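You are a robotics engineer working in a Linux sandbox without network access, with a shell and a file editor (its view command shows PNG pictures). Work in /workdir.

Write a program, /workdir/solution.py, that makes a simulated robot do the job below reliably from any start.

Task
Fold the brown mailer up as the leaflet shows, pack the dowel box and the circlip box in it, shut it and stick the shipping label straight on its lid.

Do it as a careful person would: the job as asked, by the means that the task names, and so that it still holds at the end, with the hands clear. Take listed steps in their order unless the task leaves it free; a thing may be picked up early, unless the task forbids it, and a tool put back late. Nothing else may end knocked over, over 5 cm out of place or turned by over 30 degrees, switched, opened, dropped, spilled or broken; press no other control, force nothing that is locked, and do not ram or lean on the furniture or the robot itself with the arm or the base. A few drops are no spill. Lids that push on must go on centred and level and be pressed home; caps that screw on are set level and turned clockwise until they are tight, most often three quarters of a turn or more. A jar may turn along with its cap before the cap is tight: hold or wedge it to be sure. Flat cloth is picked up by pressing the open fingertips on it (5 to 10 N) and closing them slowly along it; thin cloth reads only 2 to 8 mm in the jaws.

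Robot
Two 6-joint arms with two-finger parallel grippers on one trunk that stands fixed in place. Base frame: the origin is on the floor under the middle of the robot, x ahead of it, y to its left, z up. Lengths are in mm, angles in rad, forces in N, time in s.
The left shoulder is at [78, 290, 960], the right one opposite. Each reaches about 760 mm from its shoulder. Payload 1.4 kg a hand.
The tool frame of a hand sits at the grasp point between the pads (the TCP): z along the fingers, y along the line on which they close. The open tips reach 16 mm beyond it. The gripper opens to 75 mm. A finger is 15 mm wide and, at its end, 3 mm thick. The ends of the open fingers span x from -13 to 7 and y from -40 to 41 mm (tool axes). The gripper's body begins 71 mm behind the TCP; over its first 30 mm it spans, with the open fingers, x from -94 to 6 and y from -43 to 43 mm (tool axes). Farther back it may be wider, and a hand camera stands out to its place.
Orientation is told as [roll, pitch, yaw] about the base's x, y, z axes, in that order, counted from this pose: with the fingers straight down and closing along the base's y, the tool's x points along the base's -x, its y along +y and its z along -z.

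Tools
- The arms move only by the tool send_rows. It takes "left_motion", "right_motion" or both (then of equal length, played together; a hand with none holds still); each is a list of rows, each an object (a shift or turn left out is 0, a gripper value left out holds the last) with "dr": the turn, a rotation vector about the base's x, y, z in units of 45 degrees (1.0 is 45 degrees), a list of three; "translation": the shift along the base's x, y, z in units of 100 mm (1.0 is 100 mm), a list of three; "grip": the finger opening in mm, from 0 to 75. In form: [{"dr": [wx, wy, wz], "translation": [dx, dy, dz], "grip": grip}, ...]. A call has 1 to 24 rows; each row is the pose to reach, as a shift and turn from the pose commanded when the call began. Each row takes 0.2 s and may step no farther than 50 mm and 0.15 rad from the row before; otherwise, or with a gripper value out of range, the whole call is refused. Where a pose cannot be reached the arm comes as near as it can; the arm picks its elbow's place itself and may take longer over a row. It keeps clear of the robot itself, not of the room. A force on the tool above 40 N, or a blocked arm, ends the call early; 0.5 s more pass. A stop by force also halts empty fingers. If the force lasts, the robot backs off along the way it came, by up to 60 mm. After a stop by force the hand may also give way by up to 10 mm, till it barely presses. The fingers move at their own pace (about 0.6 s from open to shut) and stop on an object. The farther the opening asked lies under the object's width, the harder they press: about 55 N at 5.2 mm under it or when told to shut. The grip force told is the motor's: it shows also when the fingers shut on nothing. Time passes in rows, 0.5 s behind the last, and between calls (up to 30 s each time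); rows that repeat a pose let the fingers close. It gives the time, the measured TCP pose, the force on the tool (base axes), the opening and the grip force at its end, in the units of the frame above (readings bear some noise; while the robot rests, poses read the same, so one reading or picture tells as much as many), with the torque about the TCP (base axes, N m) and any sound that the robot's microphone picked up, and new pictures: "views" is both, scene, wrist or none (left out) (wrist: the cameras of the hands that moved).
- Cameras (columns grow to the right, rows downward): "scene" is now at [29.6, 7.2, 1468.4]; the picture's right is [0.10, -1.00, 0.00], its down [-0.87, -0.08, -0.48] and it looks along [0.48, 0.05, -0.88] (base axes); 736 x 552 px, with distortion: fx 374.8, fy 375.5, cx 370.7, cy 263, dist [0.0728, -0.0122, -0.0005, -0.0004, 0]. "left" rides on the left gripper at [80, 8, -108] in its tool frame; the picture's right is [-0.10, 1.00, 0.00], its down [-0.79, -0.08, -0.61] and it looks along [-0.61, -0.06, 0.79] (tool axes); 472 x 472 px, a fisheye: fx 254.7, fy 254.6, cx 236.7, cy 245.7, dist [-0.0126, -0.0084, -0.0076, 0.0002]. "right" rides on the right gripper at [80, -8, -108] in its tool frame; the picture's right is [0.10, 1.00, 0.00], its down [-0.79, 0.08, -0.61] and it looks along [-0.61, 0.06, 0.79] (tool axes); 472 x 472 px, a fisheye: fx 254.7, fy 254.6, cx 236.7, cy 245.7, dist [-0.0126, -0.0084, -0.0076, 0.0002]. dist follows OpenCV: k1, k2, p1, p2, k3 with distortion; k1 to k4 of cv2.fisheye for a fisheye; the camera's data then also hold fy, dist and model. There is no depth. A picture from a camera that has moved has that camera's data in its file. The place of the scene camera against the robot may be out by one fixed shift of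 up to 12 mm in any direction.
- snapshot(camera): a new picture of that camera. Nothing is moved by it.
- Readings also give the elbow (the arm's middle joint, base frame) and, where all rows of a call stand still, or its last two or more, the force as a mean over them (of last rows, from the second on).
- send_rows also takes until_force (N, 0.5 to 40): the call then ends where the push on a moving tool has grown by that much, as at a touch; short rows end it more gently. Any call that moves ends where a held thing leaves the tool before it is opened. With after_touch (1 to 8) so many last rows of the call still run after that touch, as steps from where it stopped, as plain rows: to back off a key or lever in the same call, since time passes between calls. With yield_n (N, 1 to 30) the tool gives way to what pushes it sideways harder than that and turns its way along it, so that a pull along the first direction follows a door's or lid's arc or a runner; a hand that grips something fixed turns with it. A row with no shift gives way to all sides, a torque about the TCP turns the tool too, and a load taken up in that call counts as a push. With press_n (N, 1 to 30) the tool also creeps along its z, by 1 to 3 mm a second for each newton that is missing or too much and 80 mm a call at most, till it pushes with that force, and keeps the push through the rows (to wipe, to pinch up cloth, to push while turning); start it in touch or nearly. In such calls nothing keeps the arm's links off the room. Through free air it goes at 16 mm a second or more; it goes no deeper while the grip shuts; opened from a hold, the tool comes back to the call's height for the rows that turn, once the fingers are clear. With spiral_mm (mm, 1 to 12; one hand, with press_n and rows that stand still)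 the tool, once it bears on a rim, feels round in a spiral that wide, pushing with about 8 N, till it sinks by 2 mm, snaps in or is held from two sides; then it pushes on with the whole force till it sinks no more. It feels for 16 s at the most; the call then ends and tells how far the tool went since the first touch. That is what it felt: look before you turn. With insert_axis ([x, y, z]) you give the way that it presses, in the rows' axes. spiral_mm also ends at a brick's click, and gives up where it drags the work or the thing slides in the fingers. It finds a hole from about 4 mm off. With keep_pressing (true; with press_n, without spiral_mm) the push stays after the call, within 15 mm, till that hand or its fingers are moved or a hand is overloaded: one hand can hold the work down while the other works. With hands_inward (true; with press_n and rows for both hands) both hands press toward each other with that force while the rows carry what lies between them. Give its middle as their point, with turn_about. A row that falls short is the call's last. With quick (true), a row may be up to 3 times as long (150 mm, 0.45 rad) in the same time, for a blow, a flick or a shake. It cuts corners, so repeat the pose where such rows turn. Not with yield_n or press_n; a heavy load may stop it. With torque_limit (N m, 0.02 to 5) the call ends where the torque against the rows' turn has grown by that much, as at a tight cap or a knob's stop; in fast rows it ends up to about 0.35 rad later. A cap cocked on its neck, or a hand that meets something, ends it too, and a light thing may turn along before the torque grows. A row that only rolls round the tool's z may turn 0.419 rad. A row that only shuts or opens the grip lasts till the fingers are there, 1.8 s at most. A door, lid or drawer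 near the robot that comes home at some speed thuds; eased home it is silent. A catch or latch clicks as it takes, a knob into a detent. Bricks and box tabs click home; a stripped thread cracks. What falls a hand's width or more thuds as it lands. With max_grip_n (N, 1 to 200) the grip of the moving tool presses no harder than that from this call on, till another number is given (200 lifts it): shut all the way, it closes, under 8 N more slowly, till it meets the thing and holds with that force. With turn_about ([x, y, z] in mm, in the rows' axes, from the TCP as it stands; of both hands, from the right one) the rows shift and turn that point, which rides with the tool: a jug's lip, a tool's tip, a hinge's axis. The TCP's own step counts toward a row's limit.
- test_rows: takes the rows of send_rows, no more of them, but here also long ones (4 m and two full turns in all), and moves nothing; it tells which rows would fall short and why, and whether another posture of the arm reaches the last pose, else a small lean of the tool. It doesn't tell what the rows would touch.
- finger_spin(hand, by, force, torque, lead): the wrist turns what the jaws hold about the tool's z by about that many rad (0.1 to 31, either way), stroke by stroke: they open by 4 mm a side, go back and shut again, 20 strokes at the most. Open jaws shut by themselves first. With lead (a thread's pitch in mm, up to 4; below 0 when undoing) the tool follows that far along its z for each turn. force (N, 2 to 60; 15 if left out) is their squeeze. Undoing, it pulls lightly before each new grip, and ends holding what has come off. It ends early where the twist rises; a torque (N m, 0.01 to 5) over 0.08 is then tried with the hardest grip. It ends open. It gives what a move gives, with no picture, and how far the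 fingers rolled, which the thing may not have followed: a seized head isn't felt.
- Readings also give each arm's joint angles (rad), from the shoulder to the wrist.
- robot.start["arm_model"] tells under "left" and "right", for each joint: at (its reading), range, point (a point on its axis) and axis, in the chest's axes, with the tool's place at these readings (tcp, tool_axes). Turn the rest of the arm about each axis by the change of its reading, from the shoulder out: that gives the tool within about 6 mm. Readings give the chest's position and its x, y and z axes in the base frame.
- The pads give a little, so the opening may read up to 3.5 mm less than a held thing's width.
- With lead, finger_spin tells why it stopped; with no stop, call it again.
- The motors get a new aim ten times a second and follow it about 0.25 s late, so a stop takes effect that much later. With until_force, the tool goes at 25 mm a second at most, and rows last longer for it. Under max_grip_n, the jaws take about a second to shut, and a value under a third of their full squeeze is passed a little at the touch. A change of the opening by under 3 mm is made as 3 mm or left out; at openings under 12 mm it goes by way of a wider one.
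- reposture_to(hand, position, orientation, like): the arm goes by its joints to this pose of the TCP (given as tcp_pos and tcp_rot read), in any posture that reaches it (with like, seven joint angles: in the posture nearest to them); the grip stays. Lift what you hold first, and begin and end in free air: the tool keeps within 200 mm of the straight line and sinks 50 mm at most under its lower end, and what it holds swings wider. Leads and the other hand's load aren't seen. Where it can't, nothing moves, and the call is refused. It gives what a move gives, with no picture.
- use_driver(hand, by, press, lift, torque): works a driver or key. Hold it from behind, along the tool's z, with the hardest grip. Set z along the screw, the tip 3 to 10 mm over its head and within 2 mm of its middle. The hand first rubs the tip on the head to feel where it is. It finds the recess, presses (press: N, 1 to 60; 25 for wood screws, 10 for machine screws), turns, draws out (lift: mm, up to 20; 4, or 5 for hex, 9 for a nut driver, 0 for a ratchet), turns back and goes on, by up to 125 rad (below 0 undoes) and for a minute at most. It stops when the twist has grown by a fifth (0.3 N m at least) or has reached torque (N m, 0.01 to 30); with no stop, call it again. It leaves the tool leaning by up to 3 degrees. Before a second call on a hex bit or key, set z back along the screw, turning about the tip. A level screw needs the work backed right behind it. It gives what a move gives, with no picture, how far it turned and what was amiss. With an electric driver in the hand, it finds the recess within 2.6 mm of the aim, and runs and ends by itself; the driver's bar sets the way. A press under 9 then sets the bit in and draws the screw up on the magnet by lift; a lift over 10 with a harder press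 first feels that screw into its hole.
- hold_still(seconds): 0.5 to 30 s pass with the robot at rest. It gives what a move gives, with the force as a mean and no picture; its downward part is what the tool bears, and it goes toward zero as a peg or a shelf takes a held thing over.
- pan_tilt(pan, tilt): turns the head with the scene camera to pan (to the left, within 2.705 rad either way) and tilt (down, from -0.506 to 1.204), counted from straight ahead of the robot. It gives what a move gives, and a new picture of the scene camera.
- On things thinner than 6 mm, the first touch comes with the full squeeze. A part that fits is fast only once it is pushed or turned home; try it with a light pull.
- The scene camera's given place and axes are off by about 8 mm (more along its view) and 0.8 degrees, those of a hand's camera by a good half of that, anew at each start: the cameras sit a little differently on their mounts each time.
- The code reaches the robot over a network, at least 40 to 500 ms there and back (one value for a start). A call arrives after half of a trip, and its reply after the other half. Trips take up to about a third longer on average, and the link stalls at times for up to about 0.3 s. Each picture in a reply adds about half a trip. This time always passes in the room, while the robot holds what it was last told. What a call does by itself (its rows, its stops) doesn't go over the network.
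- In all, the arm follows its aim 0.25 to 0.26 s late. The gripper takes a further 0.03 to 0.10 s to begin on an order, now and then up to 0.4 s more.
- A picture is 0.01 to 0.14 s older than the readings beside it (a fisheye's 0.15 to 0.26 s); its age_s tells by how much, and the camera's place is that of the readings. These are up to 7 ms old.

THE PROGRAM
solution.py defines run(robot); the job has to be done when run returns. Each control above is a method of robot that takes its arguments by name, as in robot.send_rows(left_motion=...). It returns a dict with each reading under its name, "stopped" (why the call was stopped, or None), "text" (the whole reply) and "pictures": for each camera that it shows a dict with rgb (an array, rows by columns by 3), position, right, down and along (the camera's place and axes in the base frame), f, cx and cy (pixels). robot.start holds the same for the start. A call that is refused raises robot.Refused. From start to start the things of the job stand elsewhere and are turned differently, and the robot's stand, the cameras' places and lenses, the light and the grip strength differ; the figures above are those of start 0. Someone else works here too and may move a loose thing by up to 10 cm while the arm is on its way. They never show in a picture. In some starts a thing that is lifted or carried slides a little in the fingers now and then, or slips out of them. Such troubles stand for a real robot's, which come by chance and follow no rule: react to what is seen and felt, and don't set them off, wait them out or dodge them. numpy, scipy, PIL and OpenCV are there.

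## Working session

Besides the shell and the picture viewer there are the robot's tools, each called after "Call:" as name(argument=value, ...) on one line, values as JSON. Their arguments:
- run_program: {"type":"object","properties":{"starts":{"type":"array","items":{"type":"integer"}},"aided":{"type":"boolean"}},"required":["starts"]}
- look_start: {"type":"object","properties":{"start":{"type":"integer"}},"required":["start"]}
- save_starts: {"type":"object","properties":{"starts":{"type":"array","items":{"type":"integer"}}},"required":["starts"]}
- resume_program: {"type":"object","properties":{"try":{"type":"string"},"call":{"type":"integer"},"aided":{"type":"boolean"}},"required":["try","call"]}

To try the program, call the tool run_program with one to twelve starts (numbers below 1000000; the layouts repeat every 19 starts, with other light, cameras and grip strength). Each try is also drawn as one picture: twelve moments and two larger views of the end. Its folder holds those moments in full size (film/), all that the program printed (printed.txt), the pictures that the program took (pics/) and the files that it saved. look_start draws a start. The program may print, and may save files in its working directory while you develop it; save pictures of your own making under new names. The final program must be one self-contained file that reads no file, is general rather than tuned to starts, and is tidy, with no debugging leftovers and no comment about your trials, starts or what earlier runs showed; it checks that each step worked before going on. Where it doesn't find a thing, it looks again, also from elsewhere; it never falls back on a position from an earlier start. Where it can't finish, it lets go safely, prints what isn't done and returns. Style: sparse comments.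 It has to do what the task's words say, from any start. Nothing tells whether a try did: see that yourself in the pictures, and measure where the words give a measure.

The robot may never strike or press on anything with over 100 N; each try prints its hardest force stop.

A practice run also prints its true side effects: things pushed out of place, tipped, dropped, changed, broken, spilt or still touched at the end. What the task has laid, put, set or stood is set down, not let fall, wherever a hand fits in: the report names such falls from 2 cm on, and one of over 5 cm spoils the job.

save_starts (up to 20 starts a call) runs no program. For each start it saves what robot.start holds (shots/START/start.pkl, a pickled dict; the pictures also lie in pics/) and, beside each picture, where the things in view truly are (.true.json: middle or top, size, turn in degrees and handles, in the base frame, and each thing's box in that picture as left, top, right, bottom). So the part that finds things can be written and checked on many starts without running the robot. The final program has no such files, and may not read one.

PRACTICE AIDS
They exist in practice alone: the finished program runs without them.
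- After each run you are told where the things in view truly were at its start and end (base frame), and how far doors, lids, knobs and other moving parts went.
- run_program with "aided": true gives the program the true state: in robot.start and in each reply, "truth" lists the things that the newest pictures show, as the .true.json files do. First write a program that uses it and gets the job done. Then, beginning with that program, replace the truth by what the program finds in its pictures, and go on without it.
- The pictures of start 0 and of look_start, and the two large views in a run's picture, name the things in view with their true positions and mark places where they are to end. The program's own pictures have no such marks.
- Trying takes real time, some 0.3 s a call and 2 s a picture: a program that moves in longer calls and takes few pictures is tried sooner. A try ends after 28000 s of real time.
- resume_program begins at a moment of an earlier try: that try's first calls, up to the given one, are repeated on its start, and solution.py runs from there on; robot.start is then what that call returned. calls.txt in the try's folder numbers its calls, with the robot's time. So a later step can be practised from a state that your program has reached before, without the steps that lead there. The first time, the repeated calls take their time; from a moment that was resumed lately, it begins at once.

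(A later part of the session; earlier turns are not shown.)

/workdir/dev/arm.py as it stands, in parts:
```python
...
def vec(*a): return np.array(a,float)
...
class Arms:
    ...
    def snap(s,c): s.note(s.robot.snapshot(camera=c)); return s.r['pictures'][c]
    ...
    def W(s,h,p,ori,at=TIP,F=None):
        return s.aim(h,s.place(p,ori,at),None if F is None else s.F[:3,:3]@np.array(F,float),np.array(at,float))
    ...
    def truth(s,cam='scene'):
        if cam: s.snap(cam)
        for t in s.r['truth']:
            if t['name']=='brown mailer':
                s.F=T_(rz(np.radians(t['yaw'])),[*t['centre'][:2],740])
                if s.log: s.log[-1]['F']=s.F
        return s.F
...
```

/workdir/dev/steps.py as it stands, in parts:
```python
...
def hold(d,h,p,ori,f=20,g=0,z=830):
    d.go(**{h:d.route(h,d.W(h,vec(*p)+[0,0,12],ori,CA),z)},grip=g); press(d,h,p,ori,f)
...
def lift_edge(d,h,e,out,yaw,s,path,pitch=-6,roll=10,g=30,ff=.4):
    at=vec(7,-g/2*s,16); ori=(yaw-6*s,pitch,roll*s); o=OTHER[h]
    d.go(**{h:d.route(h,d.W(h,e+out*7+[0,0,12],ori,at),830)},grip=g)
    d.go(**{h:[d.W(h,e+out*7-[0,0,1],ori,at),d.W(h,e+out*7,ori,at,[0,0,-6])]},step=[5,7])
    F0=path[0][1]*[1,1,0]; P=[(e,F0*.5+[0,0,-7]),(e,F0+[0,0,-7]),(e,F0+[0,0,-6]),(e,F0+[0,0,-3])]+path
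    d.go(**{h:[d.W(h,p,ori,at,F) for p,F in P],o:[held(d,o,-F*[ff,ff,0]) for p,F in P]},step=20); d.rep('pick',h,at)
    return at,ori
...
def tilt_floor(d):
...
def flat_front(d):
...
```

```bash
cd /workdir; ls; cat solution.py; wc -l dev/*.py
```

```text
dev
mont.py
pics
runs
shots
show.py
solution.py
start0
v
import sys; sys.path.insert(0,'/workdir/dev')
from steps import *
@wrap
def run(d):
    h='left'; X=-40; E=lambda a,r=168.5:vec(X,54,0)+UF(a)*r; e=E(0); out=vec(0,-1,0)
    for dn,cuts in((5,(4,10)),(5,(6,10)),(5,(8,10)),(5,(10,)),(5,(10,)),(8,(10,)),(8,(10,)),(5,(4,10))):
        ori=(-96,-6,10); g=30; f=7
        d.truth(None); at=pad(g)
        def st():
            p=tf(inv(d.F)@d.now(h),at); F=d.F[:3,:3].T@d.r[h+"_force"]; return p,f'({p[1]:.1f},{p[2]:.1f} f{F[1]:.1f},{F[2]:.1f} b{d.A["bw"]:.1f}) '
        d.go(left=[d.W(h,e+out*7+[0,0,30],ori,at),d.W(h,e+out*7+[0,0,8],ori,at),d.W(h,e+out*7-[0,0,1],ori,at),d.W(h,e+out*7,ori,at,[0,0,-dn*.85])],step=[30,30,5,7],grip=g)
        F0=vec(0,f,0); P=[(e,F0*.5+[0,0,-dn]),(e,F0+[0,0,-dn]),(e,F0+[0,0,-dn*.85]),(e,F0+[0,0,-dn*.4])]+[(E(a),-UF(a)*f+NF(a)*n) for a,n in((.5,0),(2,.5),(4,1),(7,1),(11,1.5),(14,2))]
        o=f'{dn} {cuts}: '+st()[1]
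        for a,b in zip((0,)+cuts,cuts):
            d.go(left=[d.W(h,p,ori,at,F) for p,F in P[a:b]],step=20); p,s=st(); o+=s
            if p[1]>-95: break
        print(o)
        d.go(left=[d.W(h,E(3),ori,at,F0*.5),d.W(h,e+out*7+[0,0,15],ori,at)] if p[1]<-95 else d.W(h,e+[0,0,35],ori,at),step=20)
   99 dev/arm.py
   20 dev/body.py
   65 dev/drv0.py
   48 dev/dry.py
   12 dev/exp.py
   31 dev/flat.py
   38 dev/geo.py
   41 dev/kin.py
    9 dev/pl.py
   15 dev/seen.py
   62 dev/steps.py
  440 total
```

```bash
cd /workdir; cat dev/arm.py; cat dev/steps.py
```

```text
from kin import *
import pickle,glob,os,re
np.set_printoptions(precision=1,suppress=True,linewidth=220)
KP=np.array([80,80,80,12,10,10.])
TIP=np.array([0,0,16.]); CA=np.array([7,0,16.])
OTHER={'left':'right','right':'left'}
def vec(*a): return np.array(a,float)
def sind(a): return np.sin(np.radians(a))
def cosd(a): return np.cos(np.radians(a))
class Arms:
    def __init__(s,robot):
        s.robot=robot; s.r=robot.start; s.cmd={h:readT(s.r,h) for h in SIDE}; s.log=[]; s.n=0; s.A={}; s.H={}
        s.cal=pickle.load(open('/workdir/dev/cal0.pkl','rb')); s.F=np.eye(4)
        if s.r['time_s']>0: s.restore()
    def key(s,r): return np.r_[r['left_joint angles'],r['right_joint angles'],r['time_s']*.002]
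    def restore(s):
        best=(9,)
        for f in sorted(glob.glob('/workdir/runs/*/cmd.pkl'))[::-1][:40]:
            for k,c,n,F,*H in pickle.load(open(f,'rb')):
                e=abs(k-s.key(s.r)).max()
                if e<best[0]-1e-4: best=(e,c,n,F,f,H)
        e,s.cmd,s.n,s.F,f,H=best; s.H=dict(H[0]) if H else {}; print('restored',e,s.n,f)
    def note(s,r):
        s.n+=1; s.r={**s.r,**r}; s.r['pictures']=r.get('pictures',{})
        s.log.append(dict(r=s.r,cmd=dict(s.cmd),n=s.n,F=s.F,H=dict(s.H)))
        for t in r.get('truth',[]):
            if 'now' in t: s.A[''.join(w[0] for w in t['name'].split()[2:]) if t['name'].count(' ')>2 else 'lid']=t['now']
        odd=[l for l in r['text'].split('\n') if not l.startswith(('time_s','left_','right_','chest','head','stops so far','left joints','right joints'))]
        if odd and odd!=[''] and 'tcp' in r['text']: print(s.n,'!!',' | '.join(odd)[:260])
    def save(s):
        pickle.dump([(s.key(l['r']),l['cmd'],l['n'],l['F'],l['H']) for l in s.log],open('cmd.pkl','wb'))
        pickle.dump([l for l in s.log if l['r']['pictures']],open('log.pkl','wb'))
    def snap(s,c): s.note(s.robot.snapshot(camera=c)); return s.r['pictures'][c]
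    def true(s,h,q):
        c=s.cal[h]; return T_(None,c['base'])@fk(h,q+c['off']+FLEX*grav(h,q))
    def now(s,h): return s.true(h,joints(s.r,h))
    def aim(s,h,T,F=None,at=TIP):
        c=s.cal[h]; q=ik(h,T_(None,-c['base'])@T)
        assert q is not None,('unreach',h,T[:3,3])
        dq=-c['off']-FLEX*grav(h,q)
        if F is not None:
            J=jac(h,q); e=J.T@np.r_[F,np.cross(T[:3,:3]@at,F)]/1000/KP; x=J@e
            k=max(1,abs(e).max()/.225)
            if k>1.08: print('clamp',h,round(k,2))
            dq=dq+e/k
        q=q+dq
        if min((q-LO).min(),(HI-q).min())<0 or q[2]<.4: print('LIMIT',h,T[:3,3].round(),np.degrees(q).round())
        if F is not None and type(s.robot).__name__=='Fake': return s.aim(h,T)
        return fk(h,q)
    def place(s,p,ori,at=TIP): return s.F@T_(rz(np.pi/2))@pose(rz(-np.pi/2)@np.array(p,float),*ori)@T_(None,-np.array(at,float))
    def W(s,h,p,ori,at=TIP,F=None):
        return s.aim(h,s.place(p,ori,at),None if F is None else s.F[:3,:3]@np.array(F,float),np.array(at,float))
    def go(s,views='none',grip=None,step=40,hold=0,turn=.14,**k):
        paths={h:k.pop(h) for h in SIDE if h in k}
        paths={h:(v if isinstance(v,list) else [v]) for h,v in paths.items()}
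        prev=dict(s.cmd); seq={h:[] for h in paths}; gs=[]
        M=len(next(iter(paths.values()))); grips=grip if isinstance(grip,list) else [grip]*M; g0=None
        for i in range(M):
            n=1
            for h in paths:
                A,B=prev[h],paths[h][i]
                n=max(n,int(np.ceil(max(np.linalg.norm(B[:3,3]-A[:3,3])/(step[i] if isinstance(step,list) else step),np.linalg.norm(logR(B[:3,:3]@A[:3,:3].T))/turn))))
            for h in paths:
                A,B=prev[h],paths[h][i]; w=logR(B[:3,:3]@A[:3,:3].T)
                seq[h]+=[T_(rv(w*j/n)@A[:3,:3],A[:3,3]+(B[:3,3]-A[:3,3])*j/n) for j in range(1,n+1)]; prev[h]=B
            g=grips[i]; gs+=[g if g is None or g0 is None else g0+(g-g0)*j/n for j in range(1,n+1)]; g0=g
        for h in seq: seq[h]+=[seq[h][-1]]*hold
        gs+=[gs[-1]]*hold
        for a in range(0,len(gs),24):
            arg={}
            for h in seq:
                C=s.cmd[h]
                arg[h+'_motion']=[dict(translation=((T[:3,3]-C[:3,3])/100).tolist(),dr=(logR(T[:3,:3]@C[:3,:3].T)/(np.pi/4)).tolist(),**({} if g is None else {'grip':float(g)})) for T,g in zip(seq[h][a:a+24],gs[a:a+24])]
                s.cmd[h]=seq[h][a:a+24][-1]
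            r=s.robot.send_rows(views=views if a+24>=len(gs) else 'none',**arg,**k)
            for h in seq:
                if 'now the measured' in r['text'] or h+' hand out of reach' in r['text']: s.cmd[h]=readT(r,h)
            s.note(r)
            if r['stopped']: break
        return s.r
    def route(s,h,T,z=900):
        A=s.cmd[h]; up=lambda X:T_(X[:3,:3],[X[0,3],X[1,3],max(X[2,3],z)])
        qa,qb=ik(h,up(A)),ik(h,up(T))
        mid=[up(fk(h,qa+(qb-qa)*t)) for t in np.linspace(0,1,max(2,int(abs(qb-qa).max()/.13)+2))]
        return mid+[T]
    def travel(s,h,T,z=900,**k): return s.go(**{h:s.route(h,T,z)},**k)
    def truth(s,cam='scene'):
        if cam: s.snap(cam)
        for t in s.r['truth']:
            if t['name']=='brown mailer':
                s.F=T_(rz(np.radians(t['yaw'])),[*t['centre'][:2],740])
                if s.log: s.log[-1]['F']=s.F
        return s.F
    def rep(s,tag,h=None,at=TIP):
        o=f'{s.n} {tag}'
        if h: o+=f" p{tf(inv(s.F)@s.now(h),at)} f{s.F[:3,:3].T@s.r[h+'_force']} g{s.r[h+'_finger_gap']}"
        for t in s.r.get('truth',[]):
            if t['name']=='brown mailer': o+=f" M{t['centre'][0]:.0f},{t['centre'][1]:.0f},{t['centre'][2]:.0f},{t['yaw']:.0f},{t['tilt']}"
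        print(o,' '.join(f'{k}={v:.0f}' for k,v in s.A.items() if abs(v)>1.5))
from arm import *
import time
def drag(d,G,pts,f=6,gain=1.45):
    F0=d.F; c=np.mean([pts[h] for h in pts],0)
    a=logR(G[:3,:3]@F0[:3,:3].T)[2]*gain; p0=tf(F0,c); p1=p0+(tf(G,c)-p0)*gain; n=int(abs(a)/.1)+1
    at=lambda h,t:p0+(p1-p0)*t+rz(a*t)@(tf(F0,pts[h])-p0)
    P=lambda h,t,z,F=None:d.aim(h,pose(at(h,t)+[0,0,z],-50*SIDE[h],-20)@T_(None,-CA),F,CA)
    u=lambda h,t:(lambda v:v/(np.linalg.norm(v)+1e-9))(at(h,t+.01)-at(h,t))
    d.go(**{h:[P(h,0,40),P(h,0,10)] for h in pts},grip=0)
    d.go(**{h:[P(h,0,0),P(h,0,0,vec(0,0,-f))]+[P(h,t,0,u(h,t)*f*.5+[0,0,-f]) for t in np.linspace(0,1,n+1)]+[P(h,1,0,vec(0,0,-1)),P(h,1,25)] for h in pts},step=14); d.rep('dragged')
    if type(d.robot).__name__=='Fake': d.robot.tr[0].update(centre=G[:3,3],yaw=np.degrees(np.arctan2(G[1,0],G[0,0])))
    d.truth(None)
def press(d,h,p,ori,f,at=CA):
    p=np.array(p,float)
    d.go(**{h:[d.W(h,p-[0,0,2],ori,at),d.W(h,p,ori,at,[0,0,-f*.55])]},step=[5,12],hold=1)
    J=jac(h,joints(d.r,h))[2]/1000
    if type(d.robot).__name__!='Fake': p=p+[0,0,(d.r[h+'_force'][2]-f*.55)*(J*J/KP).sum()*1000]
    d.H[h]=(p,ori,at,f); d.go(**{h:held(d,h)},step=15,hold=1); d.rep(f'hold {p[2]:.1f}',h,at)
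def held(d,h,F=(0,0,0)):
    p,ori,at,f=d.H[h]; return d.W(h,p,ori,at,vec(*F)-[0,0,f])
def hold(d,h,p,ori,f=20,g=0,z=830):
    d.go(**{h:d.route(h,d.W(h,vec(*p)+[0,0,12],ori,CA),z)},grip=g); press(d,h,p,ori,f)
def release(d,h,up=30):
    p,ori,at,f=d.H.pop(h); d.go(**{h:[d.W(h,p,ori,at),d.W(h,p+[0,0,up],ori,at)]},step=20)
def wrap(body):
    def run(robot):
        d=Arms(robot); t=time.time()
        try: body(d)
        finally: d.save(); print('real',round(time.time()-t))
    return run
def lift_edge(d,h,e,out,yaw,s,path,pitch=-6,roll=10,g=30,ff=.4):
    at=vec(7,-g/2*s,16); ori=(yaw-6*s,pitch,roll*s); o=OTHER[h]
    d.go(**{h:d.route(h,d.W(h,e+out*7+[0,0,12],ori,at),830)},grip=g)
    d.go(**{h:[d.W(h,e+out*7-[0,0,1],ori,at),d.W(h,e+out*7,ori,at,[0,0,-6])]},step=[5,7])
    F0=path[0][1]*[1,1,0]; P=[(e,F0*.5+[0,0,-7]),(e,F0+[0,0,-7]),(e,F0+[0,0,-6]),(e,F0+[0,0,-3])]+path
    d.go(**{h:[d.W(h,p,ori,at,F) for p,F in P],o:[held(d,o,-F*[ff,ff,0]) for p,F in P]},step=20); d.rep('pick',h,at)
    return at,ori
NF=lambda a:vec(0,sind(a),cosd(a)); UF=lambda a:vec(0,-cosd(a),sind(a))
NB=lambda a:vec(0,-sind(a),cosd(a)); UB=lambda a:vec(0,cosd(a),sind(a))
def pad(g,s=1): return vec(7,-g/2*s,16)
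def tilt_floor(d):
    h='left'; X=-40; E=lambda a,r=168.5:vec(X,54,0)+UF(a)*r; g=30
    hold(d,'right',(60,90,3),(85,-25,8),18)
    at,ori=lift_edge(d,h,E(0),vec(0,-1,0),-90,1,[(E(a),-UF(a)*f+NF(a)*n) for a,f,n in((.5,7,0),(2,7,.5),(4,7,1),(7,7,1),(11,7,1.5),(16,7,2),(22,7,2),(28,6,2))],ff=0)
    for aa in((36,44,52),(60,70,80),(92,)):
        d.go(left=[d.W(h,E(a)-[0,0,np.clip((a-44)*.6,0,22)],(-96+6*t,-6-19*t,10-6*t),at,-UF(a)*np.clip(6-(a-36)*.15,0,6)+NF(a)*2) for a in aa for t in [min(1,(a-28)/50)]],step=20,hold=1); d.rep('up',h,at)
    p=E(92)-[0,0,22]; ori=(-90,-25,0)
    d.go(left=[d.W(h,p,ori,pad(g),[0,1.5,0]) for g in(30,15,3)],grip=[30,15,0],hold=3,views='both'); d.rep('grip',h,CA)
    G=lambda a:vec(X,54,1.5)+UF(a)*108+[0,0,38.5]
    d.go(left=[d.W(h,G(a),ori,CA) for a in(80,70,60,50)],step=15,hold=1); d.rep('bend',h,CA)
    release(d,'right',25); d.go(right=d.W('right',(170,70,110),(80,-25,0),CA))
    d.go(left=[d.W(h,G(a),ori,CA) for a in(40,30,20,10,3,0)],step=[15]*4+[8,5],hold=1,views='scene'); d.rep('down',h,CA)
def flat_front(d):
    h='left'; X=-40; d.truth(None)
    hold(d,'right',(75,35,3),(80,-28,15),15,z=860)
    d.go(left=[d.W(h,vec(X,-55.5,40),(-90,-25,0),pad(g)) for g in(3,16,30)],grip=[3,16,30],hold=1); at=pad(30)
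    for aa in((110,),(130,),(150,),(165,)):
        d.go(left=[d.W(h,vec(X,-54,1.5)+UF(a)*40-NF(a)*2,(-90,-28,min(22,(a-90)*.45)),at,NF(a)*5) for a in aa],step=10,hold=2); d.rep('over',h,at)
    p=vec(X,-16,7); ori=(-90,-28,22)
    d.go(left=[d.W(h,p,ori,pad(g),[0,0,-9]) for g in(30,15,0)],grip=[30,15,0],step=8,hold=1)
    d.H[h]=(p,ori,CA,18); d.go(left=held(d,h),step=10,hold=1); d.rep('flat',h,CA)
    release(d,'right')
```

```bash
cd /workdir; cat dev/geo.py dev/kin.py dev/body.py dev/pl.py dev/dry.py show.py
```

```text
import numpy as np, cv2, json
from scipy.spatial.transform import Rotation as Rot
def loadpic(path):
    d=json.load(open(path[:-4]+'.json'))
    d={k:(np.array(v,float) if isinstance(v,list) else v) for k,v in d.items()}
    d['rgb']=cv2.imread(path)[:,:,::-1].copy()
    return d
def T_(R=None,p=None):
    T=np.eye(4)
    if R is not None: T[:3,:3]=R
    if p is not None: T[:3,3]=p
    return T
def ortho(R):
    u,_,v=np.linalg.svd(R); return u@v
def camT(pic): return T_(ortho(np.array([pic['right'],pic['down'],pic['along']],float).T),pic['position'])
def inv(T): return T_(T[:3,:3].T,-T[:3,:3].T@T[:3,3])
def tf(T,P): return np.asarray(P,float)@T[:3,:3].T+T[:3,3]
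def rv(w): return Rot.from_rotvec(w).as_matrix()
def rz(a): return rv([0,0,a])
def projc(pic,Q):
    k=pic['dist']; x,y,z=Q[...,0],Q[...,1],Q[...,2]
    if pic['model']=='fisheye':
        r=np.hypot(x,y)+1e-9; t=np.arctan2(r,z); t2=t*t
        s=t*(1+t2*(k[0]+t2*(k[1]+t2*(k[2]+t2*k[3]))))/r
        s=np.where(t>1.35,1e3/r,s)
        a,b=x*s,y*s
    else:
        z=np.maximum(z,1e-3); a,b=x/z,y/z; r2=np.minimum(a*a+b*b,2.5)
        s=1+r2*(k[0]+r2*(k[1]+r2*k[4]))
        a,b=a*s+2*k[2]*a*b+k[3]*(r2+2*a*a), b*s+k[2]*(r2+2*b*b)+2*k[3]*a*b
    return np.stack([pic['f']*a+pic['cx'],pic['fy']*b+pic['cy']],-1)
def proj(pic,P,T=None):
    return projc(pic,tf(inv(camT(pic) if T is None else T),P))
def rect(pic,F,xr,yr,s,T=None):
    xs=np.arange(xr[0],xr[1],1/s); ys=np.arange(yr[1],yr[0],-1/s)
    X,Y=np.meshgrid(xs,ys); P=np.stack([X,Y,0*X],-1)
    uv=proj(pic,tf(F,P),T).astype(np.float32)
    return cv2.remap(pic['rgb'],uv[...,0],uv[...,1],cv2.INTER_CUBIC)
from geo import *
R0=np.diag([-1.,1,-1])
SIDE={'left':1,'right':-1}
LO=np.array([-2.5,-1.535,0.035,-1.535,-1.535,-2.059]); HI=np.array([2.5,2.059,3.054,1.535,1.535,2.059])
def rx(a): c,s=np.cos(a),np.sin(a); return np.array([[1,0,0],[0,c,-s],[0,s,c]])
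def ry(a): c,s=np.cos(a),np.sin(a); return np.array([[c,0,s],[0,1,0],[-s,0,c]])
def rz(a): c,s=np.cos(a),np.sin(a); return np.array([[c,-s,0],[s,c,0],[0,0,1]])
def logR(R): return Rot.from_matrix(R).as_rotvec()
def joints(r,h):
    a=r[h+'_joint angles']; s=SIDE[h]
    return np.array([-s*a[0],a[1],a[3],a[4],s*(a[5]-np.pi/2),s*a[6]])
def chain(h,q):
    Y=rz(q[0]); b=np.array([60,300.*SIDE[h],960]); sh=b+Y[:,0]*20
    el=sh+Y@ry(q[1])@[0,0,264]
    wp=el+Y@ry(q[1]+q[2]-np.pi/2)@[245,0,60]
    A=Y@ry(q[1]+q[2]+q[3]-np.pi); w=wp-74*A[:,2]
    B=A@rx(q[4]); R=B@rz(q[5])@R0
    return np.array([b,sh,el,wp,w,w]),np.array([[0,0,1],Y[:,1],Y[:,1],Y[:,1],A[:,0],B[:,2]]),T_(R,w+R@[44,0,166.3])
def fk(h,q): return chain(h,q)[2]
def jac(h,q):
    p,a,T=chain(h,q); return np.vstack([np.cross(a,T[:3,3]-p).T,a.T])
def ik(h,T):
    R=T[:3,:3]; w=T[:3,3]-R@[44,0,166.3]-[60,300.*SIDE[h],960]
    q0=np.arctan2(w[1],w[0]); M=rz(-q0)@R@R0
    q4=np.arcsin(np.clip(-M[1,2],-1,1)); pit=np.arctan2(M[0,2],M[2,2]); q5=np.arctan2(M[1,0],M[1,1])
    x=np.hypot(w[0],w[1])-20+74*np.sin(pit); z=w[2]+74*np.cos(pit)
    L=np.hypot(245,60); d=np.hypot(x,z); c=(d*d-264**2-L*L)/(2*264*L)
    if abs(c)>1: return None
    e=np.arccos(c); q1=np.arctan2(x,z)-np.arctan2(L*np.sin(e),264+L*c); q2=e+np.arctan2(60,245)
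    return np.array([q0,q1,q2,pit+np.pi-q1-q2,q4,q5])
def margin(h,T):
    q=ik(h,T)
    if q is None: return -1.
    return min((q-LO).min(),(HI-q).min(),q[2]-0.35)
def readT(r,h): return T_(Rot.from_euler('xyz',r[h+'_tcp_rot']).as_matrix()@R0,r[h+'_tcp_pos'])
def pose(p,yaw=0,pitch=0,roll=0): return T_(rz(np.radians(yaw))@ry(np.radians(pitch))@rx(np.radians(roll))@R0,p)
def grav(h,q):
    p,a,T=chain(h,q)
    c=np.array([(p[1]+p[2])/2,(p[2]+p[3])/2,(p[3]+p[4])/2,p[4],tf(T,[-40,0,-100])]); m=np.array([1.2,.85,.4,.35,.55])
    return np.array([0]+[np.cross(((c[j-1:]-p[j])*m[j-1:,None]).sum(0),[0,0,-9.81e-3])@a[j] for j in range(1,6)])
FLEX=np.array([1.5,1.5,1.5,12,12,12])*1e-3
from kin import *
from scipy.spatial import ConvexHull, cKDTree
def hullpts(V,step=6):
    V=np.array(V,float); out=[]
    for a,b,c in V[ConvexHull(V).simplices]:
        n=int(max(np.linalg.norm(a-b),np.linalg.norm(a-c),np.linalg.norm(b-c))/step)+1
        out+=[a+(b-a)*i/n+(c-a)*j/n for i in range(n+1) for j in range(n+1-i)]
    return np.unique(np.round(np.array(out)/2)*2,axis=0)
def boxp(x,y,z): return hullpts([(a,b,c) for a in x for b in y for c in z])
FING=np.vstack([hullpts([(7,0,16),(-13,0,13),(7,3,16),(-13,3,13),(7,0,-9),(6,9,-9),(-33,0,-9),(-33,5,-9)],3),hullpts([(7,0,-9),(6,9,-9),(-33,0,-9),(-33,5,-9),(6,0,-52),(6,28,-52),(-94,0,-50),(-94,12,-50),(-40,28,-52)],4),boxp((6,-94),(0,33),(-52,-71))])
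def cyl(a,b,r,step=8):
    a,b=np.array(a,float),np.array(b,float); d=b-a; u=np.cross(d,[.3,.5,.8]); u/=np.linalg.norm(u); v=np.cross(d,u); v/=np.linalg.norm(v)
    th=np.arange(0,6.28,step/r); ring=np.outer(np.cos(th),u)*r+np.outer(np.sin(th),v)*r
    return np.vstack([ring+a+d*t for t in np.linspace(0,1,int(np.linalg.norm(d)/step)+2)]+[ring*k+e for k in(.1,.5) for e in(a,b)])
BODY=np.vstack([boxp((6,-94),(-43,43),(-71,-85)),cyl((-44,0,-80),(-44,0,-195),30),cyl((-14,0,-120),(80,0,-120),6),boxp((70,102),(-20,20),(-100,-136))])
def handpts(g): return np.vstack([FING+[0,g/2,0],FING*[1,-1,1]-[0,g/2,0],BODY])
def cloud(h,T,g):
    q=ik(h,T); p,a,_=chain(h,q); x=a[4]
    return tf(T,handpts(g)),np.vstack([cyl(p[4]+x*30,p[4]+x*100,33),cyl(p[4]+x*60,p[3]+x*60,30),cyl(p[3]-a[3]*38,p[3]+a[3]*38,36),cyl(p[3],p[2]+(p[3]-p[2])*.1,36)])
def gap(A,B): return cKDTree(np.vstack(A)).query(np.vstack(B))[0].min()
from arm import *
import body,itertools
class R: start=pickle.load(open('/workdir/shots/0/start.pkl','rb'))
d=Arms(R)
def at_(x,y,a): d.F=T_(rz(np.radians(a)),[x,y,740])
def cl(h,p,ori,at=CA,g=0):
    T=d.place(p,ori,at)
    return (None if ik(h,T) is None else body.cloud(h,T,g)),np.degrees(margin(h,T))
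def plate(c): P=np.vstack(c); return np.hypot(np.maximum(P[:,0]-160,0),np.maximum(abs(P[:,2]-885)-8,0)).min()
# usage: dry.py [try call]  - kinematic dry run of solution.py
import sys,os,runpy; sys.path.insert(0,'/workdir/dev')
from arm import *
import body
class Refused(Exception): pass
class Fake:
    Refused=Refused
    def __init__(s):
        s.start=pickle.load(open('/workdir/shots/0/start.pkl','rb')); s.t=0; s.n=0
        s.tr=[dict(name='brown mailer',centre=[323,43,741],yaw=-91,tilt=0)]
        s.cmd={h:readT(s.start,h) for h in SIDE}; s.g={h:75 for h in SIDE}
        if len(sys.argv)>2:
            f=glob.glob(f'/workdir/runs/{sys.argv[1]}*/cmd.pkl')[0]
            k,s.cmd,s.n,F,*_=[x for x in pickle.load(open(f,'rb')) if x[2]==int(sys.argv[2])][0]
            s.tr[0].update(centre=[*F[:2,3],741],yaw=np.degrees(np.arctan2(F[1,0],F[0,0])))
            s.cmd=dict(s.cmd); s.start={**s.reply(),'left_joint angles':k[:7],'right_joint angles':k[7:14],'time_s':k[14]/.002}
        if os.environ.get('M'): x,y,a=map(float,os.environ['M'].split(',')); s.tr[0].update(centre=[x,y,741],yaw=a)
        s.start['truth']=s.tr
    def reply(s):
        r=dict(stopped=None,text='',time_s=s.t,pictures={c:None for c in('scene','left','right')},truth=s.tr)
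        for h,e in SIDE.items():
            T=s.cmd[h]; q=ik(h,T)
            if q is None: q=np.zeros(6)
            r.update({h+'_tcp_pos':T[:3,3],h+'_tcp_rot':Rot.from_matrix(T[:3,:3]@R0).as_euler('xyz'),h+'_force':np.zeros(3),h+'_moment':np.zeros(3),h+'_finger_gap':s.g[h],h+'_grip_force':0,h+'_joint angles':[-e*q[0],q[1],0,q[2],q[3],e*q[4]+np.pi/2,e*q[5]]})
        return r
    def snapshot(s,camera): s.n+=1; return s.reply()
    def hold_still(s,seconds): s.n+=1; return s.reply()
    def send_rows(s,left_motion=None,right_motion=None,**k):
        s.n+=1; C=dict(s.cmd); rows={h:m for h,m in(('left',left_motion),('right',right_motion)) if m}; N=len(next(iter(rows.values()))); s.t+=.2*N+.5; worst=99; low=999; plate=99
        for i in range(N):
            for h,m in rows.items():
                T=T_(rv(np.array(m[i]['dr'])*np.pi/4)@C[h][:3,:3],C[h][:3,3]+np.array(m[i]['translation'])*100); P=s.cmd[h]
                assert np.linalg.norm(T[:3,3]-P[:3,3])<=50 and np.linalg.norm(logR(T[:3,:3]@P[:3,:3].T))<=.15
                s.cmd[h]=T; s.g[h]=m[i].get('grip',s.g[h])
                if margin(h,T)<0: print('DRY limit',s.n,i,h,None if ik(h,T) is None else np.degrees(ik(h,T)).round())
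            if i%2==0 or i==N-1:
              try:
                cl={h:body.cloud(h,Arms.true(s,h,ik(h,s.cmd[h])),s.g[h]) for h in SIDE}; worst=min(worst,body.gap(cl['left'],cl['right']))
                for h in rows:
                    P=np.vstack(cl[h]); low=min(low,P[len(body.FING)*2:,2].min()-740)
                    plate=min(plate,np.hypot(np.maximum(P[:,0]-160,0),np.maximum(abs(P[:,2]-885)-8,0)).min())
              except TypeError: pass
        if worst<20 or low<15 or plate<25: print(f'DRY call {s.n}: hands gap {worst:.0f} body height {low:.0f} plate {plate:.0f}')
        return s.reply()
Fake.cal=pickle.load(open('/workdir/dev/cal0.pkl','rb'))
os.chdir('/tmp'); f=Fake()
if not os.environ.get('V'): Arms.rep=lambda *a,**k:None
runpy.run_path('/workdir/solution.py')['run'](f); print('dry ok',f.n,'calls',round(f.t),'s')
# show.py run cols scale [spec...]  spec = n or n+cam letter (s/l/r) [:x0,y0,x1,y1]; no spec = all
import sys,glob,pickle,cv2,numpy as np,os
if os.path.exists('v/a.png'): os.remove('v/a.png')
log=pickle.load(open(glob.glob(f'runs/{sys.argv[1]}*/log.pkl')[0],'rb')); cols,sc=int(sys.argv[2]),float(sys.argv[3])
P={f"{l['n']}{c[0]}":p['rgb'] for l in log for c,p in l['r']['pictures'].items()}; print(list(P))
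ims=[]
for sp in sys.argv[4:] or P:
    k,*c=sp.split(':')
    for kk in ([k] if k in P else [x for x in P if x[:-1]==k or x[-1]==k]):
        im=P[kk][:,:,::-1]
        if c: a=list(map(int,c[0].split(','))); im=im[a[1]:a[3],a[0]:a[2]]
        elif kk[-1]=='s': im=im[30:400,130:602]
        else: im=im[:370]
        im=cv2.resize(im,None,fx=sc,fy=sc,interpolation=cv2.INTER_CUBIC if sc>1 else cv2.INTER_AREA); cv2.putText(im,kk,(4,16),0,.6,(0,255,255),2); ims.append(im)
H=max(i.shape[0] for i in ims);W=max(i.shape[1] for i in ims); M=np.zeros(((len(ims)+cols-1)//cols*H,cols*W,3),np.uint8)
for k,i in enumerate(ims): M[k//cols*H:k//cols*H+i.shape[0],k%cols*W:k%cols*W+i.shape[1]]=i
cv2.imwrite('v/a.png',M)
```

View /workdir/start0/pics/000_scene.png

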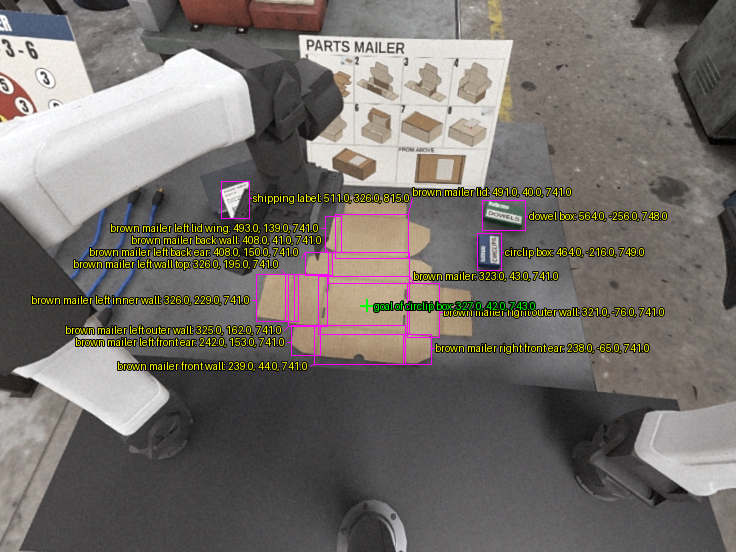

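```bash
cd /workdir; ls runs; ls pics | head -30; ls v; cat shots/0/pics/*scene.true.json | head -150 | tr -d ' \n' | head -c 4000; echo; cat dev/flat.py
```

```text
002_start0
003_start0
004_start0
005_start0
006_start0
007_start0
008_start0
009_start0
010_start0
011_start0
012_start0
013_start0
014_start0
015_start0
016_start0
017_start0
018_start0
019_start0
020_start0
021_start0
022_start0
023_start0
024_start0
025_start0
026_start0
027_start0
028_start0
029_start0
030_start0
031_start0
032_start0
033_start0
034_start0
035_start0
a.png
b.png
m0.jpg
m12.jpg
m18.jpg
m6.jpg
{"time_s":0.0,"things":[{"name":"brownmailer","centre":[323.0,43.0,741.0],"size":[176.0,108.0,3.0],"yaw":-91.0,"tilt":0,"foot_top_z":[740.0,743.0],"box":[318,276,409,334]},{"name":"dowelbox","centre":[564.0,-256.0,748.0],"size":[85.0,50.0,17.0],"yaw":-102.0,"tilt":0,"foot_top_z":[740.0,757.0],"box":[482,200,525,230]},{"name":"brownmailerinside","top":[327.0,42.0,743.0],"size":[132.0,81.0],"yaw":-91.0},{"name":"circlipbox","centre":[464.0,-216.0,749.0],"size":[75.0,45.0,18.0],"yaw":-3.0,"tilt":0,"foot_top_z":[740.0,758.0],"box":[477,233,501,270]},{"name":"shippinglabel","centre":[511.0,326.0,815.0],"size":[60.0,80.0,0.0],"yaw":-60.0,"tilt":0,"foot_top_z":[815.0,816.0],"box":[221,181,249,218]},{"name":"brownmailerleftouterwall","centre":[325.0,162.0,741.0],"moves":"turns","axis":[1.0,-0.02,0.0],"pivot":[325.0,131.0,741.0],"now":-0.0,"shut_open":[90.0,0.0],"box":[288,274,327,326]},{"name":"brownmailerleftwalltop","centre":[326.0,195.0,741.0],"moves":"turns","axis":[1.0,-0.02,0.0],"pivot":[326.0,192.0,741.0],"now":0.0,"shut_open":[90.0,0.0],"box":[285,274,298,321]},{"name":"brownmailerleftfrontear","centre":[242.0,153.0,741.0],"handles":[[246.0,171.0,741.0]],"moves":"turns","axis":[1.0,-0.02,0.0],"pivot":[239.0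,129.0,741.0],"now":-0.0,"shut_open":[90.0,0.0],"box":[291,325,320,355]},{"name":"brownmailerleftinnerwall","centre":[326.0,229.0,741.0],"handles":[[327.0,251.0,741.0]],"moves":"turns","axis":[1.0,-0.02,0.0],"pivot":[326.0,199.0,741.0],"now":0.0,"shut_open":[90.0,0.0],"box":[256,274,294,321]},{"name":"brownmailerleftbackear","centre":[408.0,150.0,741.0],"handles":[[404.0,168.0,741.0]],"moves":"turns","axis":[1.0,-0.02,0.0],"pivot":[410.0,126.0,741.0],"now":0.0,"shut_open":[90.0,0.0],"box":[305,252,332,275]},{"name":"brownmailerfrontwall","centre":[239.0,44.0,741.0],"moves":"turns","axis":[0.02,1.0,0.0],"pivot":[269.0,43.0,741.0],"now":0.0,"shut_open":[90.0,0.0],"box":[314,325,405,364]},{"name":"brownmailerbackwall","centre":[408.0,41.0,741.0],"moves":"turns","axis":[-0.02,-1.0,0.0],"pivot":[377.0,42.0,741.0],"now":-0.0,"shut_open":[90.0,0.0],"box":[328,252,409,283]},{"name":"brownmailerleftlidwing","centre":[493.0,139.0,741.0],"handles":[[504.0,161.0,741.0]],"moves":"turns","axis":[1.0,-0.02,0.0],"pivot":[490.0,117.0,741.0],"now":0.0,"shut_open":[90.0,0.0],"box":[325,216,341,252]},{"name":"brownmailerlid","centre":[491.0,40.0,741.0],"moves":"turns","axis":[-0.02,-1.0,0.0],"pivot":[438.0,41.0,741.0],"now":-0.0,"shut_open":[90.0,0.0],"box":[335,214,408,258]},{"name":"brownmailerrightfrontear","centre":[238.0,-65.0,741.0],"handles":[[242.0,-83.0,741.0]],"moves":"turns","axis":[-1.0,0.02,0.0],"pivot":[236.0,-41.0,741.0],"now":-0.0,"shut_open":[90.0,0.0],"box":[403,334,431,364]},{"name":"brownmailerrightouterwall","centre":[321.0,-76.0,741.0],"moves":"turns","axis":[-1.0,0.02,0.0],"pivot":[322.0,-46.0,741.0],"now":-0.0,"shut_open":[90.0,0.0],"box":[407,283,439,337]}]}
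from kin import *
from scipy.optimize import least_squares
from scipy.ndimage import map_coordinates
EDGES=[[(10,-114.5),(85,-114.5)],[(85,-113.5),(110,-112.5),(135,-98),(135,-61.5)],[(137,-55.5),(149.5,-55.5)],[(150,-51),(215.5,-48.5)],[(215.5,-17),(215.5,0)],[(215.5,0),(215.5,17)],[(215.5,48.5),(150,51)],[(149.5,55.5),(137,55.5)],[(135,61.5),(135,98),(110,112.5),(94,113)],[(100,127),(115,143),(129.5,163),(129.5,195),(79,214)],[(74,222),(74,255),(68.5,267.5),(56,273),(0,273)]]
def samples():
    P=[];N=[]
    for e in EDGES:
        e=np.array(e,float)
        for a,b in zip(e[:-1],e[1:]):
            L=np.linalg.norm(b-a); t=(b-a)/L; n=np.array([t[1],-t[0]])
            for s in np.linspace(3,L-3,max(2,int(L/4))):
                p=a+t*s; P+=[p,p*[-1,1]]; N+=[n,n*[-1,1]]
    z=np.zeros(len(P)); return np.c_[P,z+3],np.c_[N,z]
P,N=samples()
def fitflat(pic,T,rngs=(30,20,12,8,5,4)):
    im=pic['rgb'].astype(np.float32); card=cv2.GaussianBlur((im[...,0]-im[...,2]),(0,0),0.7); lum=cv2.GaussianBlur(im.mean(-1),(0,0),.7)
    for rng in rngs:
        low=((T[:3,3]-P)*N).sum(1)>0
        PP=P-np.outer(low,[0,0,0])
        s=np.linspace(-rng,rng,41)
        uv=proj(pic,PP[:,None]+N[:,None]*s[None,:,None],T); v=map_coordinates(card,[uv[...,1],uv[...,0]],order=1,cval=99)
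        hi=v[:,:20].max(1); lo=v[:,20:].min(1)
        g=v[:,:-4]-v[:,4:]; k=g.argmax(1); ok=(hi>35)&(hi<98)&(lo<15)&(k>0)&(k<36)
        w=np.maximum(g-0.5*g.max(1)[:,None],0)*(abs(np.arange(37)-k[:,None])<9)+1e-9
        off=(w*s[2:-2]).sum(1)/w.sum(1)
        uv0=proj(pic,PP+N*off[:,None],T)
        t=proj(pic,PP+N*off[:,None]+np.cross(N,[0,0,1]),T)-uv0; n=np.c_[t[:,1],-t[:,0]]; n/=np.linalg.norm(n,axis=1)[:,None]
        f=lambda x:(((proj(pic,PP,T@T_(rv(x[:3]),x[3:]))-uv0)*n).sum(1))[ok]
        r=least_squares(f,np.zeros(6),loss='cauchy',f_scale=rng/8,x_scale=[.01]*3+[2]*3)
        T=T@T_(rv(r.x[:3]),r.x[3:])
    return T,r.jac.T@r.jac,(abs(r.fun)<1).sum(),np.median(abs(r.fun))
```

```bash
cd /workdir; python - <<'E'
s=open('dev/steps.py').read()
s=s.replace("""def lift_edge(d,h,e,out,yaw,s,path,pitch=-6,roll=10,g=30,ff=.4):""","""def lift_edge(d,h,e,out,yaw,s,path,pitch=-6,roll=10,g=30,ff=.4,dn=8):""")
s=s.replace("d.W(h,e+out*7,ori,at,[0,0,-6])]},step=[5,7])","d.W(h,e+out*7,ori,at,[0,0,-dn*.85])]},step=[5,7])")
s=s.replace("P=[(e,F0*.5+[0,0,-7]),(e,F0+[0,0,-7]),(e,F0+[0,0,-6]),(e,F0+[0,0,-3])]+path","P=[(e,F0*.5+[0,0,-dn]),(e,F0+[0,0,-dn]),(e,F0+[0,0,-dn*.85]),(e,F0+[0,0,-dn*.4])]+path")
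s=s.replace("""    h='left'; X=-40; E=lambda a,r=168.5:vec(X,54,0)+UF(a)*r; g=30
    hold(d,'right',(60,90,3),(85,-25,8),18)""","""    h='left'; X=-50; E=lambda a,r=168.5:vec(X,54,0)+UF(a)*r; g=30
    if 'right' not in d.H: hold(d,'right',(0,90,3),(85,-25,8),18)""")
s=s.replace("h='left'; X=-40; d.truth(None)","h='left'; X=-50; d.truth(None)")
open('dev/steps.py','w').write(s)
E
cat > solution.py <<'E'
import sys; sys.path.insert(0,'/workdir/dev')
from steps import *
@wrap
def run(d):
    d.truth(None)
    tilt_floor(d)
    flat_front(d)
    d.snap('scene')
E
python dev/dry.py 033 12
```

```text
restored 0.0 12 /workdir/runs/033_start0/cmd.pkl
DRY call 17: hands gap 3 body height 209 plate 99
DRY call 18: hands gap 1 body height 210 plate 99
DRY call 19: hands gap 1 body height 211 plate 99
DRY call 20: hands gap 2 body height 188 plate 99
real 7
dry ok 35 calls 36 s
```

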